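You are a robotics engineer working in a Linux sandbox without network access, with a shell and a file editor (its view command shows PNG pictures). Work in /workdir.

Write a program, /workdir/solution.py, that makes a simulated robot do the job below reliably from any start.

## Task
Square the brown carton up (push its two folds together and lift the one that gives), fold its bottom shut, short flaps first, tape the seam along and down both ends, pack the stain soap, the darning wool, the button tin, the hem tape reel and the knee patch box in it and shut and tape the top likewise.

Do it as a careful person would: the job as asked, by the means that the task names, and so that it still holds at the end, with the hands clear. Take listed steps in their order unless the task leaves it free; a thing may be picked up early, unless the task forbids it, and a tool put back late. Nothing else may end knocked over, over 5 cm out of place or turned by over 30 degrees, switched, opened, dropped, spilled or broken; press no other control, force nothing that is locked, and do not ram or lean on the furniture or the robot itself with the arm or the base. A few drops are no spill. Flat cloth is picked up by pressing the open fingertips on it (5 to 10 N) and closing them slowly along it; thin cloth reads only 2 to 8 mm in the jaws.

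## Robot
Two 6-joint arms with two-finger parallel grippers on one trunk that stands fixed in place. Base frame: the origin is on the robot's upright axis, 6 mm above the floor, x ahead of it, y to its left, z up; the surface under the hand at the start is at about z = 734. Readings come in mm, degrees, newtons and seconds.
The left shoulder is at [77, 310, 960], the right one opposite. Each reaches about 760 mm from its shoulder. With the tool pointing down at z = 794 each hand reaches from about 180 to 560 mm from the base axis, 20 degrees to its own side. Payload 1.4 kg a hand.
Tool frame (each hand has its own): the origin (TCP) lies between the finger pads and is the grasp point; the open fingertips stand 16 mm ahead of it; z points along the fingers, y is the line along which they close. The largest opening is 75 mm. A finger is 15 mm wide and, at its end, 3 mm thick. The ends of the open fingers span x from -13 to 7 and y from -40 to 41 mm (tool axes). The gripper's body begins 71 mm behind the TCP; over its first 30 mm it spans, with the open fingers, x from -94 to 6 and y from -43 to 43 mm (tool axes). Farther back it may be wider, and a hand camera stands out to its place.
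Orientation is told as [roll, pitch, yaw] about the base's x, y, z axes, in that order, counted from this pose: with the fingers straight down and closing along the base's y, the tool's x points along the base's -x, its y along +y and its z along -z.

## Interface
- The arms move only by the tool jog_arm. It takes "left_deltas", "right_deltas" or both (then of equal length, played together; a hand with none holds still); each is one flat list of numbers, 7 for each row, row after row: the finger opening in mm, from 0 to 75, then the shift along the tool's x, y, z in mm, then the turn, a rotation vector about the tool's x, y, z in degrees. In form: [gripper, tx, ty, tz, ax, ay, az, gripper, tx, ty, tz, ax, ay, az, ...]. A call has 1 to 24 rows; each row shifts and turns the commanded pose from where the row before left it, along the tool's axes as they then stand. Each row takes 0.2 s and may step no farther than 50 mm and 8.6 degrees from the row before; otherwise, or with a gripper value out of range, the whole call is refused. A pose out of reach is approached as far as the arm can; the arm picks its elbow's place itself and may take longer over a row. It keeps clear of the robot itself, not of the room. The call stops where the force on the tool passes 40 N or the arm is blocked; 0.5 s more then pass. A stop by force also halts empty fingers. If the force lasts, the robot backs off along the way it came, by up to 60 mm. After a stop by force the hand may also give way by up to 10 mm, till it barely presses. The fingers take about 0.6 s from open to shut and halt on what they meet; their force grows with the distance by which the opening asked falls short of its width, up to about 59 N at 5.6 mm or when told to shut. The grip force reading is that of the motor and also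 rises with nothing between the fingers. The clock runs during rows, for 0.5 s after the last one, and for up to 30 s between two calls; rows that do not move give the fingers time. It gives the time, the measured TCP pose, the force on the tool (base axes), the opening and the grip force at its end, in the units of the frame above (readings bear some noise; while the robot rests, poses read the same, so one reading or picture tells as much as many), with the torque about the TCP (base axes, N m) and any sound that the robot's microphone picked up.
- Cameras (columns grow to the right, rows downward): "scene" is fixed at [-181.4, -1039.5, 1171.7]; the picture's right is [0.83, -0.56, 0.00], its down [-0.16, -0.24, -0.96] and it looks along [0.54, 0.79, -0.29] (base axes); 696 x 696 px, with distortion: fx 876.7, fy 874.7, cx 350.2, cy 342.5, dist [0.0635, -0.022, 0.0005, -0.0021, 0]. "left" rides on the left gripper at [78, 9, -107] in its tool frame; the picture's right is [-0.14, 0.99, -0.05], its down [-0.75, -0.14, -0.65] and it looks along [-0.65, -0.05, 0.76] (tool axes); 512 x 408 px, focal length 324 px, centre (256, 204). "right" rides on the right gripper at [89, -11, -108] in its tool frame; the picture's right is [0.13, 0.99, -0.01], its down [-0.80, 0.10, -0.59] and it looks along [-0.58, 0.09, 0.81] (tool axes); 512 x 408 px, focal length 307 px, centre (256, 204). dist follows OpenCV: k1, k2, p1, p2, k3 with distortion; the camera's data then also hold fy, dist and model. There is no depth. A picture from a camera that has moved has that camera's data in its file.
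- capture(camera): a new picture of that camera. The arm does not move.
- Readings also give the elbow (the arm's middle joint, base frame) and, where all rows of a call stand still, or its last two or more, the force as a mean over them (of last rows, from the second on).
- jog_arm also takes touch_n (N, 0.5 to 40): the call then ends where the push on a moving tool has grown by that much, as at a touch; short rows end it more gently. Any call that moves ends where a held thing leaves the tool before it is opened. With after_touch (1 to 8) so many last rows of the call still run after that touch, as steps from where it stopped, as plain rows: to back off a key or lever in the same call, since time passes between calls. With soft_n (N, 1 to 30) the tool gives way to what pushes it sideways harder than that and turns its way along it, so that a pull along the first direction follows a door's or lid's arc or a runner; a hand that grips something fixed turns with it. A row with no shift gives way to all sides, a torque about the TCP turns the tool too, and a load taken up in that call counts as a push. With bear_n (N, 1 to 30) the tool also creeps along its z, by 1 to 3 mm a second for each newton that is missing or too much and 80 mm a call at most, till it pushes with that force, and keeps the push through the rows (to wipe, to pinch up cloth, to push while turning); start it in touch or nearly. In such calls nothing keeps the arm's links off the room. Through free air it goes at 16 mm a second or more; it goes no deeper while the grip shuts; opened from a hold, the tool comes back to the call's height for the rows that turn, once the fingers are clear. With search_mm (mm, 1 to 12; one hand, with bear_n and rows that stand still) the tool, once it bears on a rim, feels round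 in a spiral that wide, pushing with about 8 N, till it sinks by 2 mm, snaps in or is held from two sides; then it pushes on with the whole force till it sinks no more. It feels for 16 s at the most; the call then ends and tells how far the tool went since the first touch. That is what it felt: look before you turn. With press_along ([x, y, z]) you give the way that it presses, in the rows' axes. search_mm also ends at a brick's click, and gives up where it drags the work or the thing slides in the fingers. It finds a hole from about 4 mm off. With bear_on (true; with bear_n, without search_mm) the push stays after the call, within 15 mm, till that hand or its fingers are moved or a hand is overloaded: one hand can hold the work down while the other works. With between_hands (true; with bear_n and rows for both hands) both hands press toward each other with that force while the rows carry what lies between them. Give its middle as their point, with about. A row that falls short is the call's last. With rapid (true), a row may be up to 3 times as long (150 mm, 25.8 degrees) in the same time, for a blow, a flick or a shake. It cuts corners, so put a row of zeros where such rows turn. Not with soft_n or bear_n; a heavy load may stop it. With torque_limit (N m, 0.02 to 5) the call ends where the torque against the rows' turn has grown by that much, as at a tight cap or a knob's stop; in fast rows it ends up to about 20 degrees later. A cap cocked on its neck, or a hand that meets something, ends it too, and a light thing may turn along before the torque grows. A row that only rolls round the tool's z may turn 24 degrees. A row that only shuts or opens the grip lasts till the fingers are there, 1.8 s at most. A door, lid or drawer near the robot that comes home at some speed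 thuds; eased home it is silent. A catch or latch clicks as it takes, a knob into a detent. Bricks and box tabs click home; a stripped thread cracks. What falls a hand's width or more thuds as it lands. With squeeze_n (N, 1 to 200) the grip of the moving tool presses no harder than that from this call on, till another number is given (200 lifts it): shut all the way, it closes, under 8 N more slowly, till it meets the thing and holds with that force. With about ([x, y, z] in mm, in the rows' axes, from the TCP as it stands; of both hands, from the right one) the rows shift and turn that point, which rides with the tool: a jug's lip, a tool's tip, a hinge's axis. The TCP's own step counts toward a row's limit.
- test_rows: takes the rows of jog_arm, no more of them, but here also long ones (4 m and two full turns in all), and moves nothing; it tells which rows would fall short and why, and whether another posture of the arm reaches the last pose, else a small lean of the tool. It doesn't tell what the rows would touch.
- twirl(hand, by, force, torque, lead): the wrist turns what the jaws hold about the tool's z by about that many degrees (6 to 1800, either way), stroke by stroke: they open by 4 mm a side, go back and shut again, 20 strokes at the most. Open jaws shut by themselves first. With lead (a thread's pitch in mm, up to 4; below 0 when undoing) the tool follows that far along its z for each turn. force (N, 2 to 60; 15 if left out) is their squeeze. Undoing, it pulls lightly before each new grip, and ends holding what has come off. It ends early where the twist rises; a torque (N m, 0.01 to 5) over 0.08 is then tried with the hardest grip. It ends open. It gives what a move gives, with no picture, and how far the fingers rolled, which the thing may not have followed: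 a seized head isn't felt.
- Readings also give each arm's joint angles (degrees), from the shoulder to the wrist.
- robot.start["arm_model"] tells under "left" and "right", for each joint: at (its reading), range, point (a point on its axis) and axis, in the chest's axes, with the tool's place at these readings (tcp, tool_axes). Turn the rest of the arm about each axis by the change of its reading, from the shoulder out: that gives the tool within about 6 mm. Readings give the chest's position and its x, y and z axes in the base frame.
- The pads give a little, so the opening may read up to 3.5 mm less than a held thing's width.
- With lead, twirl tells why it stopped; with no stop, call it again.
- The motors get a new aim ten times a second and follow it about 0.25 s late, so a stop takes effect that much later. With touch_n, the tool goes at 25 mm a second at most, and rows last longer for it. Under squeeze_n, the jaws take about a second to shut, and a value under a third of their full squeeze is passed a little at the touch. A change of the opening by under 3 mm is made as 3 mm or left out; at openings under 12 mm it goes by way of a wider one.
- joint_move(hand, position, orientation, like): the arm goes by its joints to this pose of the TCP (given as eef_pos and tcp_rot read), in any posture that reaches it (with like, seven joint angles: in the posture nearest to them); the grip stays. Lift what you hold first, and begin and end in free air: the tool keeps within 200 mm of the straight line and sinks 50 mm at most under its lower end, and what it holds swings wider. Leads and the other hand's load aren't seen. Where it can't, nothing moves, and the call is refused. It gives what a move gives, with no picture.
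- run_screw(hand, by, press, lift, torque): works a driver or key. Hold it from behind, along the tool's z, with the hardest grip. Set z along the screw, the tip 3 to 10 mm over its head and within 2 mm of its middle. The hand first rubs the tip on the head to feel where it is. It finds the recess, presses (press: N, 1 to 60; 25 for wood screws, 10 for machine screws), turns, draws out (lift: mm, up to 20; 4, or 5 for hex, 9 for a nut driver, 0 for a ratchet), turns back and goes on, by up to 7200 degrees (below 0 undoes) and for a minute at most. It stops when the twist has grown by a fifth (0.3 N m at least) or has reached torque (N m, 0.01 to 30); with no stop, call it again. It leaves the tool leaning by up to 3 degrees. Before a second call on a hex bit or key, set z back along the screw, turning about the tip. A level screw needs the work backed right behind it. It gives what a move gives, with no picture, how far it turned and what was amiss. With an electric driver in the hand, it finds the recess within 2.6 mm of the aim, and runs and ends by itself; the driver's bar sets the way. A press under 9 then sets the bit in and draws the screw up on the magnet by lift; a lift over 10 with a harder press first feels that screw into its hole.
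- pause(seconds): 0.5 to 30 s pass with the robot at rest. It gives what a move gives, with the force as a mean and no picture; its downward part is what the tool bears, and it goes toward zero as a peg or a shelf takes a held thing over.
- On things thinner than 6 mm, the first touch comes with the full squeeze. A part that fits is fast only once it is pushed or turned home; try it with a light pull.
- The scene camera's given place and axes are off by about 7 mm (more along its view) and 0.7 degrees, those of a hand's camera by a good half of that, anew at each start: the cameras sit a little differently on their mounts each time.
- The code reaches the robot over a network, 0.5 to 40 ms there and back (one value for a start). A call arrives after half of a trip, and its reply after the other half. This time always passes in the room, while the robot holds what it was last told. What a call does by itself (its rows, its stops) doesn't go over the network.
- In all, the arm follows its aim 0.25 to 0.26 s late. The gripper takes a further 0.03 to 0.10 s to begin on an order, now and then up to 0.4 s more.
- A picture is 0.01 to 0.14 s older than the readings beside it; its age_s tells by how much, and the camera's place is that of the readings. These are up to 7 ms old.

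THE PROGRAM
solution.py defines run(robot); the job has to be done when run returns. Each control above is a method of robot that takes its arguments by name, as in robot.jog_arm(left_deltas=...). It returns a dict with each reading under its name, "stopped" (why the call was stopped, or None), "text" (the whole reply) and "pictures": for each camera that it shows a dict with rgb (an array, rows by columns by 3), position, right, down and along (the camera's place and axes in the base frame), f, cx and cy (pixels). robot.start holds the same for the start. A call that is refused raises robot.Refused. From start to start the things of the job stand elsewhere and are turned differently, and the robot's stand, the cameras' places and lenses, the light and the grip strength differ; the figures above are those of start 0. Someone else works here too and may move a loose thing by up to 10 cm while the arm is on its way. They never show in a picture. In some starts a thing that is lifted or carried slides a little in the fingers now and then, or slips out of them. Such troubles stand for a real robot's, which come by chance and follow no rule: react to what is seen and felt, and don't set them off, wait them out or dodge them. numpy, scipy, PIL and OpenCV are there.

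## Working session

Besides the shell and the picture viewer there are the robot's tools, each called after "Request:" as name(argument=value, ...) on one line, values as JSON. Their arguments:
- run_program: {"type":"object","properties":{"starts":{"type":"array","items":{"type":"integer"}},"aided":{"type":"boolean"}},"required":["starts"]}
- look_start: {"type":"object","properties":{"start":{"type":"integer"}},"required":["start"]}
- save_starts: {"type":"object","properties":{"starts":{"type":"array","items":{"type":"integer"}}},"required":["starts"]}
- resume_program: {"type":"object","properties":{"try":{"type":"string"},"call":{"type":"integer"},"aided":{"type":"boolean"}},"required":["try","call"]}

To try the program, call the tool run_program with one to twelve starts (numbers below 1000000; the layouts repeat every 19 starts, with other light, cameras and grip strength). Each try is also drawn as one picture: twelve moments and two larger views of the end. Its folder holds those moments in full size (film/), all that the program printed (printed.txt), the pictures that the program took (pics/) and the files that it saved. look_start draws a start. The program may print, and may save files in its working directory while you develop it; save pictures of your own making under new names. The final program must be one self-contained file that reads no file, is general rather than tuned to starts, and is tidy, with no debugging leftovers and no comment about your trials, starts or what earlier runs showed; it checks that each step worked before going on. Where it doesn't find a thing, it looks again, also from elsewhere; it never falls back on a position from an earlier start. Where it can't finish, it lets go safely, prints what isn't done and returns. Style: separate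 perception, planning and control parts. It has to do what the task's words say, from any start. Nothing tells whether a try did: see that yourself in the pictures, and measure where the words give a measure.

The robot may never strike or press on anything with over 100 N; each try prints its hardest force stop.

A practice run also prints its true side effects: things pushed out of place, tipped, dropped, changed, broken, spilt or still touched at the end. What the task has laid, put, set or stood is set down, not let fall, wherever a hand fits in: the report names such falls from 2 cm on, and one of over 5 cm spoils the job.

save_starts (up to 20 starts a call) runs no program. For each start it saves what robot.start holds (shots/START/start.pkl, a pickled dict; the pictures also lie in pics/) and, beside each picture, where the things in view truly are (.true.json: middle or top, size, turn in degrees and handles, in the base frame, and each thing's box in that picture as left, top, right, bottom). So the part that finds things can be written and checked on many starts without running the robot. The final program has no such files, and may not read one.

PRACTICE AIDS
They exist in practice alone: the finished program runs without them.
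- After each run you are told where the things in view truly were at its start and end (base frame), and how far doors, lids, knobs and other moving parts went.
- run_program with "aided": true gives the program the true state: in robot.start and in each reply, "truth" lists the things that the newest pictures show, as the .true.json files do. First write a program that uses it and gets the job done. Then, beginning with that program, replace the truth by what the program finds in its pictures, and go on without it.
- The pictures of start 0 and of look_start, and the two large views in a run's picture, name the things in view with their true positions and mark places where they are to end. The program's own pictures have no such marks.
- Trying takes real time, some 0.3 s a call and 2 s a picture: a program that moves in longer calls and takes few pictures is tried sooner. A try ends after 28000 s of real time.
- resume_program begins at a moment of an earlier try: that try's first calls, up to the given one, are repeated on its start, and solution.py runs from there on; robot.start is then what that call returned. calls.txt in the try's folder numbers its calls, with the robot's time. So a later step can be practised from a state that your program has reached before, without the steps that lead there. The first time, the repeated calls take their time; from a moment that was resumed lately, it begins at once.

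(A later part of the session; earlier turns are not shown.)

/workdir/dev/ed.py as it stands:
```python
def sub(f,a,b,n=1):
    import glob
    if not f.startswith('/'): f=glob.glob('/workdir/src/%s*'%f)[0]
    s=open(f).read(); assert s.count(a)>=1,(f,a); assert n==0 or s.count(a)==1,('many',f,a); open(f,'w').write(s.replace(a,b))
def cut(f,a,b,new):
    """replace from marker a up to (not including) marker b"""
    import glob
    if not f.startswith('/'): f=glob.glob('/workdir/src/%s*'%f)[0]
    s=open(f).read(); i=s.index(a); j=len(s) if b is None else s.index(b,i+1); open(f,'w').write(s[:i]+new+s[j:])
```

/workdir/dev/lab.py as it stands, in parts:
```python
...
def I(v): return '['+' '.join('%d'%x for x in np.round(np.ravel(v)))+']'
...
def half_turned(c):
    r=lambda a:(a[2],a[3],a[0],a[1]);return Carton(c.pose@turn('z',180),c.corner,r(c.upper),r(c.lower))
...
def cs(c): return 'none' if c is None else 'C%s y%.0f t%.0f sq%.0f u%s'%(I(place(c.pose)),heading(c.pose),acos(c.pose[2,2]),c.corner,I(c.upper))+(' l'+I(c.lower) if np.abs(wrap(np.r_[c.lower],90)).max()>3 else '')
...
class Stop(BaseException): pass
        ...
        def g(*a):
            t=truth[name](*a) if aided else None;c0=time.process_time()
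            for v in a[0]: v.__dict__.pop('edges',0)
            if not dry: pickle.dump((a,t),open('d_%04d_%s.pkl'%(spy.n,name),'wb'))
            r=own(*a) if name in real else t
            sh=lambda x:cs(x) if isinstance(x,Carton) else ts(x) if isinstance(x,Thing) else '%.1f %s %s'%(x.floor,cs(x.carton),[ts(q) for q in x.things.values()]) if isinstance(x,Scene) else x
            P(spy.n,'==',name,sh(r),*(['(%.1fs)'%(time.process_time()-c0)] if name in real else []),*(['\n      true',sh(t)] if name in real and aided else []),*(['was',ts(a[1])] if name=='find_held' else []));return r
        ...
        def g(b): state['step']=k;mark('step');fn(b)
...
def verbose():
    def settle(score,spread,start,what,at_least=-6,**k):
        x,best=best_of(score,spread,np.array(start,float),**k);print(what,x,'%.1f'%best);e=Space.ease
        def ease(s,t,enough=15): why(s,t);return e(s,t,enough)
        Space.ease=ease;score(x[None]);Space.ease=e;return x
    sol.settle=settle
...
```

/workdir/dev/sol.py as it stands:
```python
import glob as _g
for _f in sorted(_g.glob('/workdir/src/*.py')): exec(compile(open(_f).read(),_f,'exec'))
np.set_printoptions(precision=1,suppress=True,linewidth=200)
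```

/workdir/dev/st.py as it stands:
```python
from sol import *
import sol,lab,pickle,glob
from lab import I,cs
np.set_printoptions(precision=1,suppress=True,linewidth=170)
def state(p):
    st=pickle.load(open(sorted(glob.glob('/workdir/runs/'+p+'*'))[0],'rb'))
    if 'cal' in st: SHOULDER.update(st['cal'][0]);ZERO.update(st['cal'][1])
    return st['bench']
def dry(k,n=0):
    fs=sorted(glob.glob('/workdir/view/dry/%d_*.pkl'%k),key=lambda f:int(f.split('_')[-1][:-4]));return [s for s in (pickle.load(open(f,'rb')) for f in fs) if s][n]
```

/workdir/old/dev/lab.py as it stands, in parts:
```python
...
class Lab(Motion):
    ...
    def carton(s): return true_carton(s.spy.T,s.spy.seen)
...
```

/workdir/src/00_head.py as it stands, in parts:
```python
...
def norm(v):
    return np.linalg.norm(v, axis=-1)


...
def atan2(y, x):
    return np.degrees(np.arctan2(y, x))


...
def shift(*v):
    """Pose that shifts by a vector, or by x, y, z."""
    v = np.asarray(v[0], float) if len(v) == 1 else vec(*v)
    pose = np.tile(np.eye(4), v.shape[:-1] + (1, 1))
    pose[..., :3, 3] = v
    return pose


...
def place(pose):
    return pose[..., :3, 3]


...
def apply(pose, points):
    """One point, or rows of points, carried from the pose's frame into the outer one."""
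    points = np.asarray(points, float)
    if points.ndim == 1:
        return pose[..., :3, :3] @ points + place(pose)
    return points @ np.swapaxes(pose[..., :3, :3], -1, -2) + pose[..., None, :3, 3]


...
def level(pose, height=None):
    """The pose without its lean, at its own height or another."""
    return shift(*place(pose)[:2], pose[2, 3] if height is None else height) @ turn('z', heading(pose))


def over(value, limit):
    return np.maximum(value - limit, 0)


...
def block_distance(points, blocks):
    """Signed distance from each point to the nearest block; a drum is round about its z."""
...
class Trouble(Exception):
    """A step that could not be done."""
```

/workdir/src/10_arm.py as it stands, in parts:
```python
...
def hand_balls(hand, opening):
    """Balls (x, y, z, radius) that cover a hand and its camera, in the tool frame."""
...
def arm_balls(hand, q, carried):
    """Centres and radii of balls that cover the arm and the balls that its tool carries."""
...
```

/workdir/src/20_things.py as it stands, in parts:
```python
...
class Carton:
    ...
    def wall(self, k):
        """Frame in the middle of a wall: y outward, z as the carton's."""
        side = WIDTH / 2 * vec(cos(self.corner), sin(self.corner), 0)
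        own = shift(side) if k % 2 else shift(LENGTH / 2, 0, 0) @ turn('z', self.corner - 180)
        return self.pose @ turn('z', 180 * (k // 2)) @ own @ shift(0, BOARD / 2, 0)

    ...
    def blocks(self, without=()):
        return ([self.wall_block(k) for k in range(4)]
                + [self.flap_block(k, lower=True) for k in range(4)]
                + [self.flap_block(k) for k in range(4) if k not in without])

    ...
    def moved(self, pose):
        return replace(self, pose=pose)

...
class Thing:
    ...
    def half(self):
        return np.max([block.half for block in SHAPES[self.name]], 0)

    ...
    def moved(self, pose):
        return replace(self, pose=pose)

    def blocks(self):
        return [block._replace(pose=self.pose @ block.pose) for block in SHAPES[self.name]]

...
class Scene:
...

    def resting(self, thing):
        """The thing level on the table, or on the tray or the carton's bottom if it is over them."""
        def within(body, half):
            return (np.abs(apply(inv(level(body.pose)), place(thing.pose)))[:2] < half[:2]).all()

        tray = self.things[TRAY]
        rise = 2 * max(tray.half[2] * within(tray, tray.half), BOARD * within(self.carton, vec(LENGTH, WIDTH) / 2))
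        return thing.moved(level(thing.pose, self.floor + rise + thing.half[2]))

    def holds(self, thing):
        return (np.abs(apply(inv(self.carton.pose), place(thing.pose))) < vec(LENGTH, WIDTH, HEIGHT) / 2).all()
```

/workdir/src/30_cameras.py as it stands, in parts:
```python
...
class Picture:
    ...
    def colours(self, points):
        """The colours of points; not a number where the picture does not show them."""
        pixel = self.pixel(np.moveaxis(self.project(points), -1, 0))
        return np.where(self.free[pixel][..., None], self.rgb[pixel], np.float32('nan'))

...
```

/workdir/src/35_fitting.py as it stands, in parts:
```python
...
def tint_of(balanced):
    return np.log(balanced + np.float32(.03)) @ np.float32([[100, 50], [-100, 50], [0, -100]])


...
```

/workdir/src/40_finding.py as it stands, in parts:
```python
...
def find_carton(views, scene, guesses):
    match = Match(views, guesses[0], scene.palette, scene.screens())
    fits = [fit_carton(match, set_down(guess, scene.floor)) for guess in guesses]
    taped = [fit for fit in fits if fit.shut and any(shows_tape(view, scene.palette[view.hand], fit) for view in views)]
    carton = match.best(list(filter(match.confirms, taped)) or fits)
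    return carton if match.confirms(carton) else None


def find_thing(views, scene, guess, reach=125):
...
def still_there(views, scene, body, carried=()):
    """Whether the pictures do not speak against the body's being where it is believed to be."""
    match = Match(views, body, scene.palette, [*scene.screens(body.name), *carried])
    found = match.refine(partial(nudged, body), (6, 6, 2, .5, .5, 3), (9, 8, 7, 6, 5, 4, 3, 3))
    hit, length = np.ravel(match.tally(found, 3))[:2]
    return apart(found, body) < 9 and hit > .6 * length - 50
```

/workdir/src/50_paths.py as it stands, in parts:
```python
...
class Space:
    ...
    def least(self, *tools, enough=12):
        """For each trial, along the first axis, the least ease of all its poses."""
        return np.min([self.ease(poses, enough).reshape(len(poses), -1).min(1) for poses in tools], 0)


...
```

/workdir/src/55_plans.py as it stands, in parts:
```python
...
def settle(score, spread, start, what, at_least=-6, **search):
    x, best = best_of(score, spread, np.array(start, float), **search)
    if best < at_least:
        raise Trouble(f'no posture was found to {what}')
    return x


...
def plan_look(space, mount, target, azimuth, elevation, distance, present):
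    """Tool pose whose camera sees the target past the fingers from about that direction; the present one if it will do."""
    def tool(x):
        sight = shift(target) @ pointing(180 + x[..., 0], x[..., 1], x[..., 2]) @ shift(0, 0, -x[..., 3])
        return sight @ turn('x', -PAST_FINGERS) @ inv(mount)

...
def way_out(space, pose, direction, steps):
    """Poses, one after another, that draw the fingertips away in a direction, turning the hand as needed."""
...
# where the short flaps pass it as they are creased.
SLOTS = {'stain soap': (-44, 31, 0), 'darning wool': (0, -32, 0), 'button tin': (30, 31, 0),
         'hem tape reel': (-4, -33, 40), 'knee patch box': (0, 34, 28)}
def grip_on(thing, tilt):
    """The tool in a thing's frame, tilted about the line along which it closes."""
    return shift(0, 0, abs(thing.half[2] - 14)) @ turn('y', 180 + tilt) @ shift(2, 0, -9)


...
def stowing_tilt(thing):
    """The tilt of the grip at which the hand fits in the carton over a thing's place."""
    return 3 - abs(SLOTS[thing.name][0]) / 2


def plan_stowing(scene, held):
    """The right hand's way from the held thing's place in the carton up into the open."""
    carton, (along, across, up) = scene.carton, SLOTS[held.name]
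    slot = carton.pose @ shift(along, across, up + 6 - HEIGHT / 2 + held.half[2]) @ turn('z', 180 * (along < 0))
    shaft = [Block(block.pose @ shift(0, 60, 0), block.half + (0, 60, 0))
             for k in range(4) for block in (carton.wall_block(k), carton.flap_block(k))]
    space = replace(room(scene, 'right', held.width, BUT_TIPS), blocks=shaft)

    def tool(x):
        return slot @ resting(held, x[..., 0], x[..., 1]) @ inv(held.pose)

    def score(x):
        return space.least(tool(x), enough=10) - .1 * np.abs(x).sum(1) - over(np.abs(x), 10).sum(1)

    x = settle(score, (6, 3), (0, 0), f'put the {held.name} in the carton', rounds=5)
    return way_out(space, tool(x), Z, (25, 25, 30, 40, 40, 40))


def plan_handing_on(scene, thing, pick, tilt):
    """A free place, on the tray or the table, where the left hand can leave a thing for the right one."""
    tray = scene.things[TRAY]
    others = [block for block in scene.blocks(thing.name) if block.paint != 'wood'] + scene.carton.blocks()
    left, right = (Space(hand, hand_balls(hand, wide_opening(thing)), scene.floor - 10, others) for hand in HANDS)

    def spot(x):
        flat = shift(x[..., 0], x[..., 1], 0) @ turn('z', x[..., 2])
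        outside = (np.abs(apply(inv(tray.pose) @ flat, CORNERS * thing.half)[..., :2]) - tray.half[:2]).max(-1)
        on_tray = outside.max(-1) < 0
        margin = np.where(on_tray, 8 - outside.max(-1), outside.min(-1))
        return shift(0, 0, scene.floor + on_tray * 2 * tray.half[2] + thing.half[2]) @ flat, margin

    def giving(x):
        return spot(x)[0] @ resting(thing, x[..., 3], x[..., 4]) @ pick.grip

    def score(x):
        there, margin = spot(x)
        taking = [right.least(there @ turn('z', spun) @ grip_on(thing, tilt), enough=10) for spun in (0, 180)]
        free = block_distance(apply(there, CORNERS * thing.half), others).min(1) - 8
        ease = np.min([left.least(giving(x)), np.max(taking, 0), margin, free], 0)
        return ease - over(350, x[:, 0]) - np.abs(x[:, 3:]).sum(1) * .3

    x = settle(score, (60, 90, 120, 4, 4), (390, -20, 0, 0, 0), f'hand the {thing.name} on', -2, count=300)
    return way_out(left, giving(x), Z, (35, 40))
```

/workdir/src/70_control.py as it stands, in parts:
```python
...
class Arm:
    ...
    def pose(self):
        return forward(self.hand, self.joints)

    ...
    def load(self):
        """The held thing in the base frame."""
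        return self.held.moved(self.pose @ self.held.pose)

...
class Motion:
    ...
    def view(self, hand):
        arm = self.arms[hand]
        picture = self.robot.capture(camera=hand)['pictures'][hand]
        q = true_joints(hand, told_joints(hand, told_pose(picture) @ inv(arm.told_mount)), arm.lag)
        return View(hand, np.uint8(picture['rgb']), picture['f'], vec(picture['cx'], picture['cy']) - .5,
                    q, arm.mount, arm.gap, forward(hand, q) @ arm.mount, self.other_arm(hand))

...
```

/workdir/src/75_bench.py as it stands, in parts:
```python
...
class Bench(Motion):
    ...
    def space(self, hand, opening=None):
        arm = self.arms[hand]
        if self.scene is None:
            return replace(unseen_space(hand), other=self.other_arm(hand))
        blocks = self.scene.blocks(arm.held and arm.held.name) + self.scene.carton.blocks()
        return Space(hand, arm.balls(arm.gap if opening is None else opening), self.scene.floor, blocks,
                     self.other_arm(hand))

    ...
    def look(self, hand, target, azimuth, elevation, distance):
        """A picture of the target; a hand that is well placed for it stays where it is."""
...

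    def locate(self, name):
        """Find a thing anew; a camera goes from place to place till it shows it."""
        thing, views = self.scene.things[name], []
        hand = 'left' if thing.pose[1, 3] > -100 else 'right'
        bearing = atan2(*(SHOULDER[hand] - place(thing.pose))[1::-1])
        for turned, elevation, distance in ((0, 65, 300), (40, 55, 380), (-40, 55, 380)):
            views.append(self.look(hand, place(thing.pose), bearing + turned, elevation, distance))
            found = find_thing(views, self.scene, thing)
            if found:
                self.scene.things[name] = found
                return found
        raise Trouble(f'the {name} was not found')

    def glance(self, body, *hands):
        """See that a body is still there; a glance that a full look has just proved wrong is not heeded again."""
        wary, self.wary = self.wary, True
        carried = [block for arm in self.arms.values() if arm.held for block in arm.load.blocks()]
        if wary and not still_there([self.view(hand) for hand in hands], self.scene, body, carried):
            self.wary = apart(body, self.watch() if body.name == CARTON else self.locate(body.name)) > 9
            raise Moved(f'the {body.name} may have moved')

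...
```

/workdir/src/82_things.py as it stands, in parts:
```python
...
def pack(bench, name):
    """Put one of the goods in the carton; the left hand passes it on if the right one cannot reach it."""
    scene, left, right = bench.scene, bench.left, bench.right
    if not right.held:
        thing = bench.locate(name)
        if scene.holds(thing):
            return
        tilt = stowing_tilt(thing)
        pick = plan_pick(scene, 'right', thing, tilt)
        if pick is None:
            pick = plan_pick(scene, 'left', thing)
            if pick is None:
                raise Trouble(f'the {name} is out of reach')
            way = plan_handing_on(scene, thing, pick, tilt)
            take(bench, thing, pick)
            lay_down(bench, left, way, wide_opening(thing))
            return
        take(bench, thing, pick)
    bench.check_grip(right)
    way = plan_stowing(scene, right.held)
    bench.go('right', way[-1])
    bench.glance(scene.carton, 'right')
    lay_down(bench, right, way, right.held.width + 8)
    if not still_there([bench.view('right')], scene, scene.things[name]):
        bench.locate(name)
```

```bash
cd /workdir; cat src/40_finding.py; cat > dev/p1.py <<'E'
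from st import *
import sys,re,time
for d in sorted(glob.glob('/workdir/runs/%s_*'%sys.argv[1])):
    state(d.split('/')[-1]+'/s_03')
    for f in sorted(glob.glob(d+'/d_*still_there.pkl')):
        a,t=pickle.load(open(f,'rb'));v,sc,b=a[:3]
        if b.name in GOODS and sc.holds(b):
            t0=time.time();r=find_thing(v,sc,b)
            print(d[-2:],f[-20:-16],b.name,I(apply(inv(sc.carton.pose),place(b.pose))),still_there(v,sc,b),t,r and I(apply(inv(sc.carton.pose),place(r.pose))),'%.1f'%(time.time()-t0))
E
dev/py dev/p1.py 067
```

```text
# ============================================================== perception: finding things

def palette_of(views, carton):
    """Each camera's white and its tint of the table, as told by the flat carton's colour."""
    palette = {}
    on_card = apply(carton.left_fold, list(product(range(30, 350, 20), range(-100, 101, 20), [10])))
    beside = apply(carton.left_fold, list(product(range(30, 400, 10), (-160, -145, 145, 160), [0])))
    for hand in HANDS:
        card, table = (np.nanmedian([view.colours(spots) for view in views if view.hand == hand], (0, 1))
                       for spots in (on_card, beside))
        white = card * (1.13, 1.36, 1.83)
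        palette[hand] = Light(white, tint_of(table / white))
    return palette


def find_flat(views, body, heights, reach, turns):
    """Find a flat body by its edges: roughly as seen from overhead at some heights, then exactly in the views."""
    match, top, found = Match(views, body), corners_of(body.blocks())[:, 2].max(), []
    for height in heights:
        overhead = Match([Overhead(views, height)], body)
        for peak in overhead.sweep(body.moved(shift(0, 0, height - top) @ body.pose), reach, 10, turns, 3):
            found.append(overhead.refine(partial(nudged, peak), (10, 10, .1, .1, .1, 5), (3, 2, 2)))
    body = match.refine(partial(nudged, match.best(found, 3)), (20, 20, 10, .5, .5, 8))
    return body if match.confirms(body) else None


def best_views(views, middle, count):
    """The views that show the most of the table about a point."""
    spots = middle + list(product(range(-140, 141, 35), range(-100, 101, 25), [0]))
    return sorted(views, key=lambda view: -np.isfinite(view.colours(spots)).sum()
                  * unit(place(view.pose) - middle)[2])[:count]


def find_scene(views):
    """The flat carton, the tray to its left with the goods on it, and the gun to its right; None if one is missing."""
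    flat = Carton(np.eye(4)).lying(shift(470, 25, 0) @ turn('z', -90), 2)
    carton = find_flat(views, flat, TABLE_AT_MOST - vec(12, 21, 30), (150, 250), np.arange(-44, 45, 4))
    if not carton:
        return None
    floor, fold = carton.pose[2, 3] - flat.pose[2, 3], carton.left_fold[1, 3]
    tray = find_flat(views, Thing(TRAY, shift(460, fold + 160, 0)), [floor + 6], 130, np.arange(-90, 90, 4))
    if not tray:
        return None
    scene = Scene(floor, carton, {TRAY: tray}, palette_of(views, carton))
    for guess in [Thing(GUN, shift(460, fold - 520, 0))] + [Thing(name, tray.pose) for name in GOODS]:
        guess = scene.resting(guess)
        scene.things[guess.name] = find_thing(best_views(views, place(guess.pose), 5), scene, guess, 160)
        if not scene.things[guess.name]:
            return None
    return scene


def set_down(carton, floor):
    """The carton on the table, on the side that is nearest to facing it."""
    sides = [axis(carton.pose, 'z'), axis(carton.wall(0), 'y'), axis(carton.wall(1), 'y')]
    up = max((side * np.sign(side[2]) for side in sides), key=lambda side: side[2])
    carton = nudged(carton, np.r_[0 * Z, np.degrees(np.cross(up, Z))])
    return carton.moved(shift(0, 0, floor - corners_of(carton.blocks())[:, 2].min()) @ carton.pose)


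def sheared(carton, corner):
    return carton.lying(carton.left_fold, corner) if carton.pose[2, 1] > .9 else replace(carton, corner=corner)


def shows_tape(view, light, carton):
    """Whether the seam is of a deeper orange than the flaps beside it, nearly all the way."""
    on, off = (tint_of(view.colours(apply(carton.lid, vec(np.arange(-100, 101, 10)[:, None], np.r_[ys, -ys], 0)))
                       / light.white).mean(1) @ (1, .3) for ys in (np.arange(6, 13), np.arange(45, 59, 2)))
    return carton.pose[2, 2] > .9 and (on > off + 12).sum() > 4 + 3 * (on <= off + 12).sum()


def fit_carton(match, guess):
    """Search the carton's place, the angle of its walls and of each flap by turns, then refine them together."""
    def scan(build, values, blur):
        return build(values[match.score(build(values), blur).argmax()])

    def reshaped(carton, blur):
        if carton.pose[2, 1] > .9:
            return scan(partial(sheared, carton), np.arange(2., 105, 2), blur)
        for k in LONG + SHORT if free_flaps else ():
            angles = np.arange(-12., 96 if k in LONG else 115, 3)
            scores = match.score(carton.folded([k], angles), blur) - 2 * np.minimum(np.abs(angles - guess.upper[k]), 25)
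            carton = carton.folded([k], angles[scores.argmax()])
        return carton

    def refined(carton, blurs):
        def build(x):
            return replace(nudged(sheared(carton, carton.corner + x[..., 6]), x), upper=tuple((carton.upper + x[..., 7:]).T))
        return match.refine(build, [20, 20, 2, .4, .4, 8, 5] + [4 if free_flaps else .5] * 4, blurs)

    free_flaps = guess.pose[2, 2] > .9 and not guess.shut
    peaks = match.sweep(guess, 130, 16, np.arange(-32, 33, 8), 6, 2)
    carton = match.best([refined(reshaped(peak, 4), (7, 6, 5, 4, 3, 3)) for peak in [guess] + peaks])
    return refined(reshaped(carton, 2), (3, 2, 2, 1.5, 1.5))


def find_carton(views, scene, guesses):
    match = Match(views, guesses[0], scene.palette, scene.screens())
    fits = [fit_carton(match, set_down(guess, scene.floor)) for guess in guesses]
    taped = [fit for fit in fits if fit.shut and any(shows_tape(view, scene.palette[view.hand], fit) for view in views)]
    carton = match.best(list(filter(match.confirms, taped)) or fits)
    return carton if match.confirms(carton) else None


def find_thing(views, scene, guess, reach=125):
    match, guess = Match(views, guess, scene.palette, scene.screens(guess.name)), scene.resting(guess)
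    if guess.name == GUN:
        peaks = match.sweep(guess, reach, 10, np.arange(-48, 49, 6), 4)
    else:
        peaks = match.sweep(guess, reach, 8, [0] if guess.round else np.arange(-90, 90, 12), 4)
    thing = match.best([match.refine(partial(nudged, scene.resting(peak)), (10, 10, 1.5, .4, .4, 8))
                        for peak in [guess] + peaks])
    return thing if match.confirms(thing) else None


def find_held(views, guess):
    """Between the fingers, a thing can only slide and turn in the plane of the pads."""
    def slid(x):
        return guess.moved(guess.pose @ shift(guess.handle + x[..., :3]) @ turn('y', x[..., 3]) @ shift(-guess.handle))

    match, spread = Match(views, guess), vec(6, 1.5, 5, 5)
    first = best_of(lambda x: match.score(slid(x), 3) - 8 * ((x / spread)**2).sum(1), spread, rounds=4, count=200)[0]
    found = match.refine(lambda x: slid(first + x), spread / 2, (4, 3, 3, 2, 2))
    return found if match.confirms(found) else None


def apart(one, other):
    return norm(corners_of(one.blocks()) - corners_of(other.blocks())).mean()


def still_there(views, scene, body, carried=()):
    """Whether the pictures do not speak against the body's being where it is believed to be."""
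    match = Match(views, body, scene.palette, [*scene.screens(body.name), *carried])
    found = match.refine(partial(nudged, body), (6, 6, 2, .5, .5, 3), (9, 8, 7, 6, 5, 4, 3, 3))
    hit, length = np.ravel(match.tally(found, 3))[:2]
    return apart(found, body) < 9 and hit > .6 * length - 50
26 0431 stain soap [-42 32 -28] True True [-38 35 -31] 0.3
26 0477 darning wool [2 -34 -18] True True [-2 -34 -25] 0.3
26 0503 button tin [34 19 -23] False False [26 26 -32] 0.1
26 0570 hem tape reel [-3 -32 9] True False None 0.1
26 0629 knee patch box [4 27 -2] True True [10 31 -34] 0.2
27 0459 stain soap [-40 32 -31] True True [-32 34 -33] 0.3
29 0454 stain soap [-40 30 -28] True False [-39 30 -30] 0.3
29 0512 darning wool [0 -30 -22] True True [-1 -29 -25] 0.4
29 0577 button tin [29 21 -16] False False None 0.2
29 0611 hem tape reel [-3 -31 15] True True None 0.1
29 0689 knee patch box [2 27 -1] True True [4 29 -34] 0.2
30 0470 stain soap [-43 31 -27] True True None 0.4
30 0513 darning wool [0 -30 -22] True False [-2 -32 -24] 0.4
30 0539 button tin [36 19 -20] False False None 0.2
30 0589 knee patch box [3 37 6] True False [8 38 -33] 0.3
33 0435 stain soap [-42 32 -28] True True [-36 34 -30] 0.3
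33 0461 darning wool [2 -29 -20] True True [0 -32 -24] 0.3
```

```bash
cd /workdir; cat > /tmp/e.py <<'E'
from ed import *
cut('20','    def resting(self, thing):','    def holds(','''    def resting(self, thing):
        """The thing level on the table, or on the tray, the carton's bottom or packed goods if it is over them."""
        def within(body, half):
            return (np.abs(apply(inv(level(body.pose)), place(thing.pose)))[:2] < half[:2]).all()

        tray = self.things[TRAY]
        rise = 2 * max(tray.half[2] * within(tray, tray.half), BOARD * within(self.carton, vec(LENGTH, WIDTH) / 2))
        tops = [other.pose[2, 3] + other.half[2] for other in self.things.values()
                if other.name != thing.name and self.holds(other) and within(other, other.half + 14)]
        return thing.moved(level(thing.pose, max([self.floor + rise, *tops]) + thing.half[2]))

''')
cut('75','    def locate(','    def glance(','''    def locate(self, name):
        """Find a thing anew; a camera goes from place to place till it shows it."""
        thing, views = self.scene.things[name], []
        steeper, reach = (22, 32) if self.scene.holds(thing) else (0, 125)
        hand = 'left' if thing.pose[1, 3] > -100 else 'right'
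        bearing = atan2(*(SHOULDER[hand] - place(thing.pose))[1::-1])
        for turned, elevation, distance in ((0, 65, 300), (40, 55, 380), (-40, 55, 380)):
            views.append(self.look(hand, place(thing.pose), bearing + turned, elevation + steeper, distance))
            found = find_thing(views, self.scene, thing, reach)
            if found:
                self.scene.things[name] = found
                return found
        raise Trouble(f'the {name} was not found')

''')
sub('40','def find_thing(views, scene, guess, reach=125):','def find_thing(views, scene, guess, reach):')
sub('82','''    if not still_there([bench.view('right')], scene, scene.things[name]):
        bench.locate(name)''','''    with suppress(Trouble):     # the walls may hide it, but it was felt to rest at its place
        bench.locate(name)''')
sub('55',"'button tin': (30, 31, 0)","'button tin': (36, 31, 0)")
cut('55','''    def tool(x):
        return slot @ resting(held''','def plan_handing_on','''    beside = [block for block in scene.blocks(held.name) if block.pose[2, 3] + block.half[2] > slot[2, 3]]
    balls = held.balls()

    def tool(x):
        return slot @ shift(x[..., 2], x[..., 3], 0) @ resting(held, x[..., 0], x[..., 1]) @ inv(held.pose)

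    def score(x):
        free = (block_distance(apply(tool(x), balls[:, :3]), beside) - balls[:, 3]).min(1)
        cost = .1 * np.abs(x).sum(1) + over(np.abs(x), (10, 10, 10, 5)).sum(1)
        return space.least(tool(x), enough=10) - over(9, free) - cost

    x = settle(score, (6, 3, 4, 3), (0, 0, 0, 0), f'put the {held.name} in the carton', -15, rounds=7)
    return way_out(space, tool(x), Z, (25, 25, 30, 40, 40, 40))


''')
sub('55','''blocks=shaft)

    beside''','''blocks=shaft)
    beside''')
E
dev/py /tmp/e.py; cat > dev/p2.py <<'E'
from st import *
import sys
b=state('067_start26/s_0405');sc=b['scene'];print(cs(sc.carton))
lab.verbose()
for flip in (0,1):
  if flip: sc.carton=lab.half_turned(sc.carton)
  for n in GOODS:
    t=sc.things[n];held=t.moved(inv(grip_on(t,stowing_tilt(t))))
    w=plan_stowing(sc,held)
E
dev/py dev/p2.py; dev/seg 067 30 774 795 | cut -c1-200
```

```text
C[425 -196 790] y96 t0 sq93 u[2 -2 -3 1]
put the stain soap in the carton [-1.7  0.2 -0.1  4.5] 5.5
r [402 -238 768] q [12 35 19 41 -19 98] room 20 floor 37 block 6 (#7 None ball [-4 -33 -80 12]) all 6
put the darning wool in the carton [-10.   -1.2   2.7   0. ] 7.4
r [454 -192 785] q [23 38 12 32 -5 -71] room 47 floor 48 block 9 (#9 None ball [89 -8 -116 19]) all 9
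put the button tin in the carton [ 2.9 -2.   0.2 -3.8] 4.3
r [395 -167 769] q [20 36 17 37 17 -73] room 45 floor 38 block 5 (#9 None ball [89 -8 -116 19]) all 5
put the hem tape reel in the carton [ 9.6  0.8 -0.7 -3.5] 8.5
r [453 -195 812] q [8 31 16 34 1 94] room 24 floor 76 block 10 (#9 None ball [-84 33 -80 12]) all 10
put the knee patch box in the carton [ 5.1  1.1 -4.6 -5. ] 8.3
r [397 -205 799] q [23 37 10 50 -3 -70] room 38 floor 65 block 10 (#9 None ball [89 -8 -116 19]) all 10
put the stain soap in the carton [-7.1 -1.1 -0.  -0. ] 4.8
r [450 -154 770] q [19 38 13 28 18 -74] room 44 floor 37 block 6 (#5 None ball [89 -8 -116 19]) all 6
put the darning wool in the carton [-2.   1.4  0.3  5.1] 5.5
r [398 -198 782] q [7 34 20 39 4 94] room 24 floor 49 block 6 (#9 None ball [89 -8 -116 19]) all 6
put the button tin in the carton [10.1  1.5 -1.7 -1.1] 2.5
r [456 -223 772] q [11 36 18 29 -15 97] room 21 floor 37 block 4 (#7 None ball 1) all 4
put the hem tape reel in the carton [ 7.9 -0.1 -3.9 -4.2] 8.4
r [397 -201 811] q [22 37 6 56 1 -72] room 32 floor 76 block 10 (#5 None ball [89 -8 -116 19]) all 10
put the knee patch box in the carton [ 8.2  3.2 -4.7 -2.6] 8.1
r [454 -188 801] q [7 34 15 34 6 94] room 24 floor 65 block 10 (#9 None ball [89 -8 -116 19]) all 10
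774 back_off:65 R[472 -167 1084] m[-1 0 -3] F[1 1 4] g22 held[1 1 2]
775 == find_held [501 -186 1070] y-1 (0.4s) 
      true [503 -185 1069] y1 was [503 -186 1067] y-0
  # 776 ['heard: snap']
777 go:44 R[397 -590 829] m[3 -2 3] F[0 1 7] g22 held[12 1 4]
778 lay_down:25 R[396 -590 786] m[4 -1 2] F[1 0 6] g22 held[14 1 3]
779 lay_down:27 R[403 -597 757] m[-3 6 -4] F[1 1 6] g22 held[13 0 3]
780 lay_down:29 R[404 -598 756] m[-3 6 -3] F[1 0 -3] g22 held[13 1 3]
781 lay_down:35 R[403 -598 755] m[-3 6 0] F[0 1 3] g22 held[13 1 3]
782 lay_down:37 R[403 -598 755] m[-3 6 0] F[0 1 3] g55
783 lay_down:38 R[399 -593 833] m[1 2 -1] F[0 1 1] g55
!! Setback: a move was cut short (out of reach).
784 back_off:61 L[399 -181 875] m[8 -1 6] F[2 0 0] g19
785 go:44 L[341 49 1014] m[0 0 2] F[3 -5 -3] g75
787 go:44 R[337 -279 1016] m[0 0 -1] F[0 0 0] g75
788 == find_carton C[465 -186 794] y179 t1 sq92 u[90 89 90 89] (0.3s) 
      true C[467 -186 800] y179 t0 sq93 u[91 90 90 90]
!! The carton is packed and sealed.
789 park:47 L[329 325 1086] m[-12 -1 -12] F[2 -1 3] g75
790 park:47 R[297 -412 1076] m[-1 -1 0] F[0 0 1] g75
END 790 sim 1677 real 2214 cpu 100
```

```bash
cd /workdir; dev/seg 067 30 750 775 | cut -c1-170; grep -n "snap" runs/067*/log.txt | cut -c1-80; sed -n '782,785p' runs/067_start30/calls.txt | cut -c1-300; ls runs/067_start30 | grep -v pkl
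```

```text
750 take:11 R[392 -591 756] m[-1 0 0] F[-1 0 1] g22
751 take:18 R[392 -593 757] m[-1 1 4] F[-2 1 5] g22 held[4 2 4]
752 take:18 R[387 -586 761] m[5 -5 4] F[0 0 7] g22 held[4 1 4]
753 take:19 R[392 -590 835] m[0 -1 1] F[0 1 6] g22 held[2 1 5]
755 go:44 R[570 -168 1016] m[0 -3 0] F[2 0 4] g22 held[-2 -1 8]
756 == find_held [598 -187 993] y3 (0.3s) 
      true [598 -185 997] y5 was [600 -184 989] y-0
757 roll_alo:63 R[598 -186 805] m[6 -2 2] F[1 0 4] g22 held[1 2 4]
758 roll_alo:63 R[590 -185 806] m[2 -3 0] F[0 0 5] g22 held[1 0 3]
  # 759 ['heard: rip']
759 roll_alo:63 R[588 -184 806] m[4 -4 1] F[-5 -1 5] g22 held[2 1 3]
760 roll_alo:63 R[588 -184 828] m[3 -3 -12] F[-5 -1 7] g22 held[1 1 3]
761 roll_alo:63 R[588 -184 828] m[4 -3 -3] F[-4 0 6] g22 held[2 1 3]
  # 762 ['heard: rip']
762 roll_alo:63 R[587 -183 837] m[5 -4 -2] F[-4 -1 7] g22 held[1 0 3]
763 roll_alo:63 R[596 -187 855] m[-3 -1 -5] F[0 -1 6] g22 held[1 1 3]
764 roll_alo:63 R[588 -189 870] m[0 2 -3] F[0 0 5] g22 held[1 1 4]
765 roll_alo:63 R[563 -184 864] m[12 -3 5] F[0 0 5] g22 held[0 1 3]
  # 766 ['heard: rip']
766 roll_alo:63 R[559 -181 862] m[11 -7 -4] F[0 0 0] g22 held[1 1 2]
767 roll_alo:63 R[559 -179 863] m[8 -8 -6] F[0 0 -6] g22 held[1 1 1]
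768 roll_alo:63 R[555 -181 863] m[-3 -6 -5] F[-1 -1 -6] g22 held[1 1 1]
  # 769 ['heard: rip']
769 roll_alo:63 R[537 -185 862] m[0 -1 -4] F[-2 -1 -6] g22 held[1 1 2]
770 roll_alo:63 R[538 -185 862] m[-1 -1 -4] F[0 -1 -6] g22 held[1 1 1]
  # 771 ['left hand out of reach, approached as far as the arm can: row 3 (row 3: the arm would meet the other arm; short by 9.0 mm and 1.0 degrees)']
771 draw_the:94 L[468 -187 857] m[0 0 0] F[1 0 -1] g19
772 back_off:65 L[407 -183 881] m[16 -5 16] F[3 -1 3] g19
773 back_off:61 R[472 -168 1024] m[0 1 -3] F[1 1 4] g22 held[2 1 1]
774 back_off:65 R[472 -167 1084] m[-1 0 -3] F[1 1 4] g22 held[1 1 2]
775 == find_held [501 -186 1070] y-1 (0.4s) 
      true [503 -185 1069] y1 was [503 -186 1067] y-0
runs/067_start26/log.txt:322:  # 339 ['heard: snap']
runs/067_start26/log.txt:863:  # 826 ['heard: snap, rip, snap']
runs/067_start27/log.txt:326:  # 337 ['heard: rip, snap']
runs/067_start28/log.txt:328:  # 352 ['heard: snap']
runs/067_start29/log.txt:328:  # 339 ['heard: snap']
runs/067_start29/log.txt:980:  # 898 ['heard: snap']
runs/067_start30/log.txt:325:  # 345 ['heard: snap']
runs/067_start30/log.txt:786:  # 776 ['heard: snap']
runs/067_start33/log.txt:324:  # 344 ['heard: snap']
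782 1656.0 s jog_arm
783 1658.6 s jog_arm
784 1660.0 s jog_arm
785 1664.6 s jog_arm
calls.txt
film
film.png
lag.txt
log.txt
pics
printed.txt
solution.py
```

View /workdir/runs/067_start30/film.png

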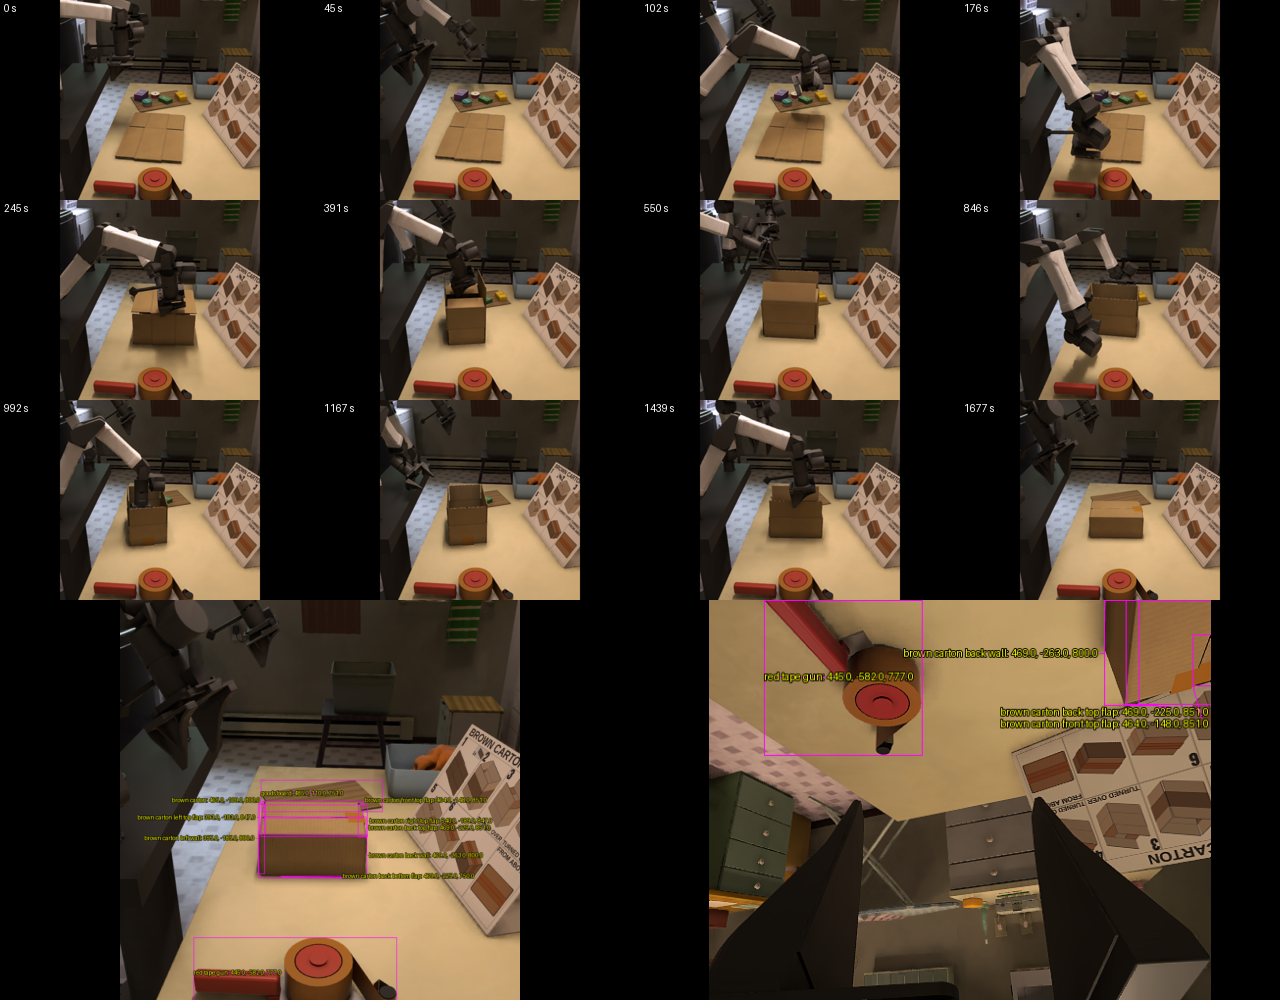

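```bash
cd /workdir; cat > dev/p3.py <<'E'
from st import *
import sys,re
for d in sorted(glob.glob('/workdir/runs/%s_*'%sys.argv[1])):
    state(d.split('/')[-1]+'/s_03');L=np.loadtxt(d+'/lag.txt');txt=open(d+'/log.txt').read()
    for m in re.finditer(r'\n(\d+) roll_alo[^\n]*\n(?:  #[^\n]*\n)*(\d+) draw_the',txt):
        o=[]
        for n in range(int(m[1])-3,int(m[1])+12):
            q={h:L[(L[:,0]<=n)&(L[:,1]==i)][-1,4:10] for i,h in enumerate(HANDS)}
            (a,ra),(b,rb)=(arm_balls(h,q[h],hand_balls(h,20)) for h in HANDS);D=norm(a[:,None]-b)-ra[:,None]-rb;i,j=np.unravel_index(D.argmin(),D.shape)
            o.append('%d(%d,%d)'%(D.min(),i,j))
        print(d[-2:],m[1],*o)
print(len(hand_balls('left',20)))
E
dev/py dev/p3.py 067
```

```text
26 319 69(10,13) 49(30,19) 32(30,19) 30(30,19) 21(30,19) 38(10,5) 46(10,5) 53(10,5) 58(10,5) 71(10,0) 93(10,0) 123(10,0) 146(34,0) 163(34,0) 173(34,0)
26 342 185(34,0) 198(34,0) 191(34,0) 163(34,0) 162(34,0) 163(34,0) 162(34,0) 162(34,0) 162(34,0) 299(10,36) 294(10,37) 291(10,37) 292(10,37) 291(10,37) 291(10,37)
26 806 72(10,13) 54(30,19) 35(30,19) 34(30,19) 30(30,19) 35(10,5) 44(10,5) 51(10,5) 55(10,5) 68(10,0) 89(10,0) 118(10,0) 148(27,0) 165(34,0) 174(34,0)
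26 829 187(16,0) 198(34,0) 191(34,0) 163(34,0) 163(34,0) 163(34,0) 163(10,0) 162(10,0) 162(10,0) 162(10,0) 340(10,36) 335(10,36) 332(10,37) 331(10,37) 331(10,37)
27 317 65(30,19) 44(30,19) 25(30,19) 25(30,19) 14(30,19) 38(10,5) 48(10,5) 53(10,5) 57(10,5) 70(10,0) 93(10,0) 121(10,0) 155(27,0) 171(34,0) 181(34,0)
27 340 188(16,0) 201(34,0) 195(34,0) 169(34,0) 168(34,0) 169(34,0) 169(10,0) 168(10,0) 168(10,0) 168(10,0) 305(10,38) 302(10,38) 300(10,38) 300(10,38) 306(10,38)
28 332 56(30,19) 38(30,19) 20(30,19) 20(30,19) 11(30,19) 40(10,5) 46(10,5) 55(10,5) 58(10,5) 72(10,0) 94(10,0) 122(10,0) 148(34,0) 164(34,0) 177(34,0)
28 355 189(34,0) 199(34,0) 192(35,0) 166(34,0) 163(34,0) 164(34,0) 164(34,0) 164(34,0) 164(34,0) 372(10,38) 370(10,38) 369(10,38) 369(10,38) 369(10,38) 369(10,38)
29 319 68(10,13) 50(30,19) 30(30,19) 31(30,19) 21(30,19) 41(10,5) 50(10,5) 59(10,5) 63(10,5) 76(10,0) 98(10,0) 125(10,0) 156(27,0) 176(34,0) 188(34,0)
29 342 192(16,0) 209(27,0) 204(34,0) 177(34,0) 177(34,0) 179(34,0) 177(10,0) 175(10,0) 175(10,0) 175(10,0) 341(10,38) 340(10,38) 339(10,38) 339(10,38) 339(10,38)
29 878 72(30,19) 52(30,19) 34(30,19) 34(30,19) 24(30,19) 43(10,5) 50(10,5) 61(10,5) 66(10,5) 79(10,0) 104(10,0) 132(10,0) 157(34,0) 174(34,0) 187(34,0)
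29 901 197(34,0) 210(34,0) 203(34,0) 175(34,0) 172(34,0) 177(34,0) 176(34,0) 176(34,0) 176(34,0) 367(10,37) 360(10,37) 355(10,37) 355(10,37) 355(10,37) 355(10,37)
30 325 69(10,13) 53(30,19) 33(30,19) 33(30,19) 25(30,19) 34(10,5) 44(10,5) 52(10,5) 57(10,5) 72(10,0) 96(10,0) 125(10,0) 147(34,0) 166(34,0) 177(34,0)
30 348 188(34,0) 202(34,0) 193(34,0) 166(34,0) 165(34,0) 167(34,0) 176(10,0) 175(10,0) 175(10,0) 175(10,0) 370(10,38) 369(10,38) 369(10,38) 370(10,38) 370(10,38)
30 770 60(10,13) 41(30,19) 21(30,19) 20(30,19) 15(30,19) 52(10,19) 53(10,19) 95(10,16) 95(10,16) 95(10,16) 145(31,39) 144(31,39) 143(31,39) 143(31,39) 143(31,39)
33 324 73(30,19) 57(30,19) 38(30,19) 38(30,19) 35(30,19) 39(10,5) 47(10,5) 54(10,5) 57(10,5) 70(10,0) 91(10,0) 118(10,0) 146(34,0) 161(34,0) 172(34,0)
33 347 187(16,0) 194(34,0) 188(34,0) 161(34,0) 161(34,0) 159(34,0) 159(34,0) 159(34,0) 368(10,39) 369(10,39) 370(10,39) 370(10,39) 370(10,39) 370(10,39) 368(10,39)
29
```

```bash
cd /workdir; cat > dev/p4.py <<'E'
from st import *
import sys,re
def tape_vals(view, light, carton):
    on, off = (tint_of(view.colours(apply(carton.lid, vec(np.arange(-100, 101, 10)[:, None], np.r_[ys, -ys], 0)))
                       / light.white).mean(1) @ (1, .3) for ys in (np.arange(6, 13), np.arange(45, 59, 2)))
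    d=on-off
    return '%s:%d/%d(%s)'%(view.hand[0],(d>12).sum(),(d<=12).sum(),'%.0f'%np.nanmedian(d) if np.isfinite(d).any() else '')
for d in sorted(glob.glob('/workdir/runs/%s_*'%sys.argv[1])):
    fs=sorted(glob.glob(d+'/s_*.pkl'))
    if not fs: continue
    state(fs[-1].split('runs/')[1])
    for f in sorted(glob.glob(d+'/d_*find_carton.pkl')):
        (v,sc,g),t=pickle.load(open(f,'rb'))
        if g[0].shut and g[0].pose[2,2]>.9 and sc.palette:
            r=find_carton(v,sc,g)
            print(d[-11:],f[-20:-16],t.shut,r and [tape_vals(x,sc.palette[x.hand],r) for x in v])
E
dev/py dev/p4.py '0[67]?' 2>&1 | tail -20
```

```text
060_start21 0345 False ['l:0/21(-15)', 'r:0/15(-14)']
060_start21 0376 False ['l:0/21(-13)', 'r:0/15(-16)']
067_start26 0359 True ['l:20/0(40)', 'r:21/0(48)']
067_start26 0846 True ['l:15/0(41)', 'r:19/0(47)']
067_start27 0363 True ['l:19/0(48)', 'r:18/0(54)']
067_start28 0371 True ['l:21/0(34)', 'r:21/0(42)']
067_start29 0359 True ['l:21/0(40)', 'r:19/0(54)']
067_start29 0917 True ['l:21/0(38)', 'r:21/0(54)']
067_start30 0371 True ['l:20/0(37)', 'r:21/0(43)']
067_start30 0788 True ['l:3/18(-0)', 'r:3/18(-0)']
067_start33 0363 True ['l:20/0(40)', 'r:21/0(48)']
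```

```bash
cd /workdir; sed -n 1,75p src/30_cameras.py; cat > dev/legs.py <<'E'
# rectified near end walls just after taping and after the turn-over: dev/py dev/legs.py RUN
from st import *
import sys,re
rows=[]
for d in sorted(glob.glob('/workdir/runs/%s_*'%sys.argv[1])):
    state(sorted(glob.glob(d+'/s_*.pkl'))[-1].split('runs/')[1]);row=[]
    for f in sorted(glob.glob(d+'/d_*find_carton.pkl')):
        (v,sc,g),t=pickle.load(open(f,'rb'))
        if g[0].shut:
            c=find_carton(v,sc,g)
            if not c: continue
            k=min(SHORT,key=lambda k:c.wall(k)[0,3]);x,z=np.meshgrid(np.arange(-45,45,.5),np.arange(52.5,-50,-.5));w=v[1]
            p=apply(inv(w.pose)@c.wall(k),vec(x,2,z));uv=np.float32(p[...,:2]/p[...,2:]*w.f+w.centre)
            im=cv2.remap(w.rgb,uv[...,0],uv[...,1],cv2.INTER_LINEAR);im=np.uint8(np.clip(im*150./np.median(im[...,0]),0,255));im[::20,:12]=255;row.append(im)
    row=(row+[np.zeros((205,180,3),np.uint8)]*3)[:3];rows.append(np.vstack(row))
cv2.imwrite('/workdir/view/a.png',np.hstack(rows)[...,::-1])
E
dev/py dev/legs.py 067
```

```text
# ============================================================== perception: cameras

FINGER = np.array([(8, -1, 18), (-9, -1, 18), (8, 5, 18), (9, -2, -66), (-50, -2, -66), (9, 24, -60), (-50, 24, -60)])
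RAIL = CORNERS * (52, 95, 10) + (-42, 0, -75)
SLANTS = 12


class Picture:
    """Has rgb, focal, centre, pose, and free: the pixels that show the room."""

    def project(self, points):
        """Columns and rows of points in the picture."""
        own = (points - place(self.pose)) @ self.pose[:3, :3]
        return self.centre + self.focal * own[..., :2] / np.maximum(own[..., 2:], 1)

    def rays(self, pixels):
        return unit(np.c_[(pixels - self.centre) / self.focal, np.ones(len(pixels))])

    def pixel(self, spots):
        """Indices of the pixels nearest to columns and rows."""
        return tuple(np.int16(np.clip(spot + .5, 0, size - 1)) for spot, size in zip(spots[::-1], self.free.shape))

    def colours(self, points):
        """The colours of points; not a number where the picture does not show them."""
        pixel = self.pixel(np.moveaxis(self.project(points), -1, 0))
        return np.where(self.free[pixel][..., None], self.rgb[pixel], np.float32('nan'))

    def outline(self, points):
        return cv2.convexHull(np.int32(np.clip(self.project(points), -5000, 5000)))

    @cached_property
    def edges(self):
        """For each slant, the distance from each pixel to the nearest edge of about that slant, in quarter pixels."""
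        smooth = cv2.GaussianBlur(np.log(self.rgb + np.float32(40)), (0, 0), 1)
        channels = cv2.transform(smooth, np.array([[1, 1, 1], [3, -3, 0], [1.2, 1.2, -2.4]]) / 3)
        dx, dy = cv2.Sobel(channels, -1, 1, 0), cv2.Sobel(channels, -1, 0, 1)
        xx, xy, yy = (np.einsum('ijk,ijk->ij', a, b) for a, b in ((dx, dx), (dx, dy), (dy, dy)))
        across = atan2(cv2.GaussianBlur(2 * xy, (0, 0), 1.5), cv2.GaussianBlur(xx - yy, (0, 0), 1.5)) / 2
        strength = 1000 * np.sqrt(xx + yy)
        grain = max(np.percentile(strength[self.free], 30), 15)
        strength -= cv2.morphologyEx(cv2.blur(strength, (3, 3)), cv2.MORPH_OPEN, np.ones((7, 7))).clip(0, strength)
        ridges = cv2.Canny(np.int16(strength * cos(across)), np.int16(strength * sin(across)), 3 * grain, 5 * grain,
                           L2gradient=True)
        rows, columns = np.nonzero(ridges * self.free)
        distances = np.ones((SLANTS, *ridges.shape), np.uint8)
        for k, plain in enumerate(distances):
            like = np.abs(wrap(across[rows, columns] + 90 - 180 * k / SLANTS, 180)) < 15
            plain[rows[like], columns[like]] = 0
            plain[:] = np.minimum(cv2.distanceTransform(plain, cv2.DIST_L2, 3), 60) * 4
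        return distances


@dataclass(eq=False)
class View(Picture):
    """A hand camera's picture, with the arm as it stood."""
    hand: str
    rgb: np.ndarray
    focal: float
    centre: np.ndarray
    joints: np.ndarray
    mount: np.ndarray
    opening: float
    pose: np.ndarray
    other_arm: tuple = ((), ())

    @cached_property
    def free(self):
        free = np.ones(self.rgb.shape[:2], np.uint8)
        finger = FINGER + Y * self.opening / 2
        for part in (RAIL, finger, finger * (1, -1, 1)):
            cv2.fillConvexPoly(free, self.outline(apply(self.pose @ inv(self.mount), part)), 0)
        for centre, radius in zip(*self.other_arm):
            depth = apply(inv(self.pose), centre)[2]
            if depth > 50:
                cv2.circle(free, np.int32(self.project(centre)), int(self.focal * radius / depth), 0, -1)Traceback (most recent call last):
  File "/workdir/dev/legs.py", line 13, in <module>
    p=apply(inv(w.pose)@c.wall(k),vec(x,2,z));uv=np.float32(p[...,:2]/p[...,2:]*w.f+w.centre)
                                                                                ^^^
AttributeError: 'View' object has no attribute 'f'
```

```bash
cd /workdir; sed -i 's/w\.f+/w.focal+/' dev/legs.py; dev/py dev/legs.py 067
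```

```text
(no output)
```

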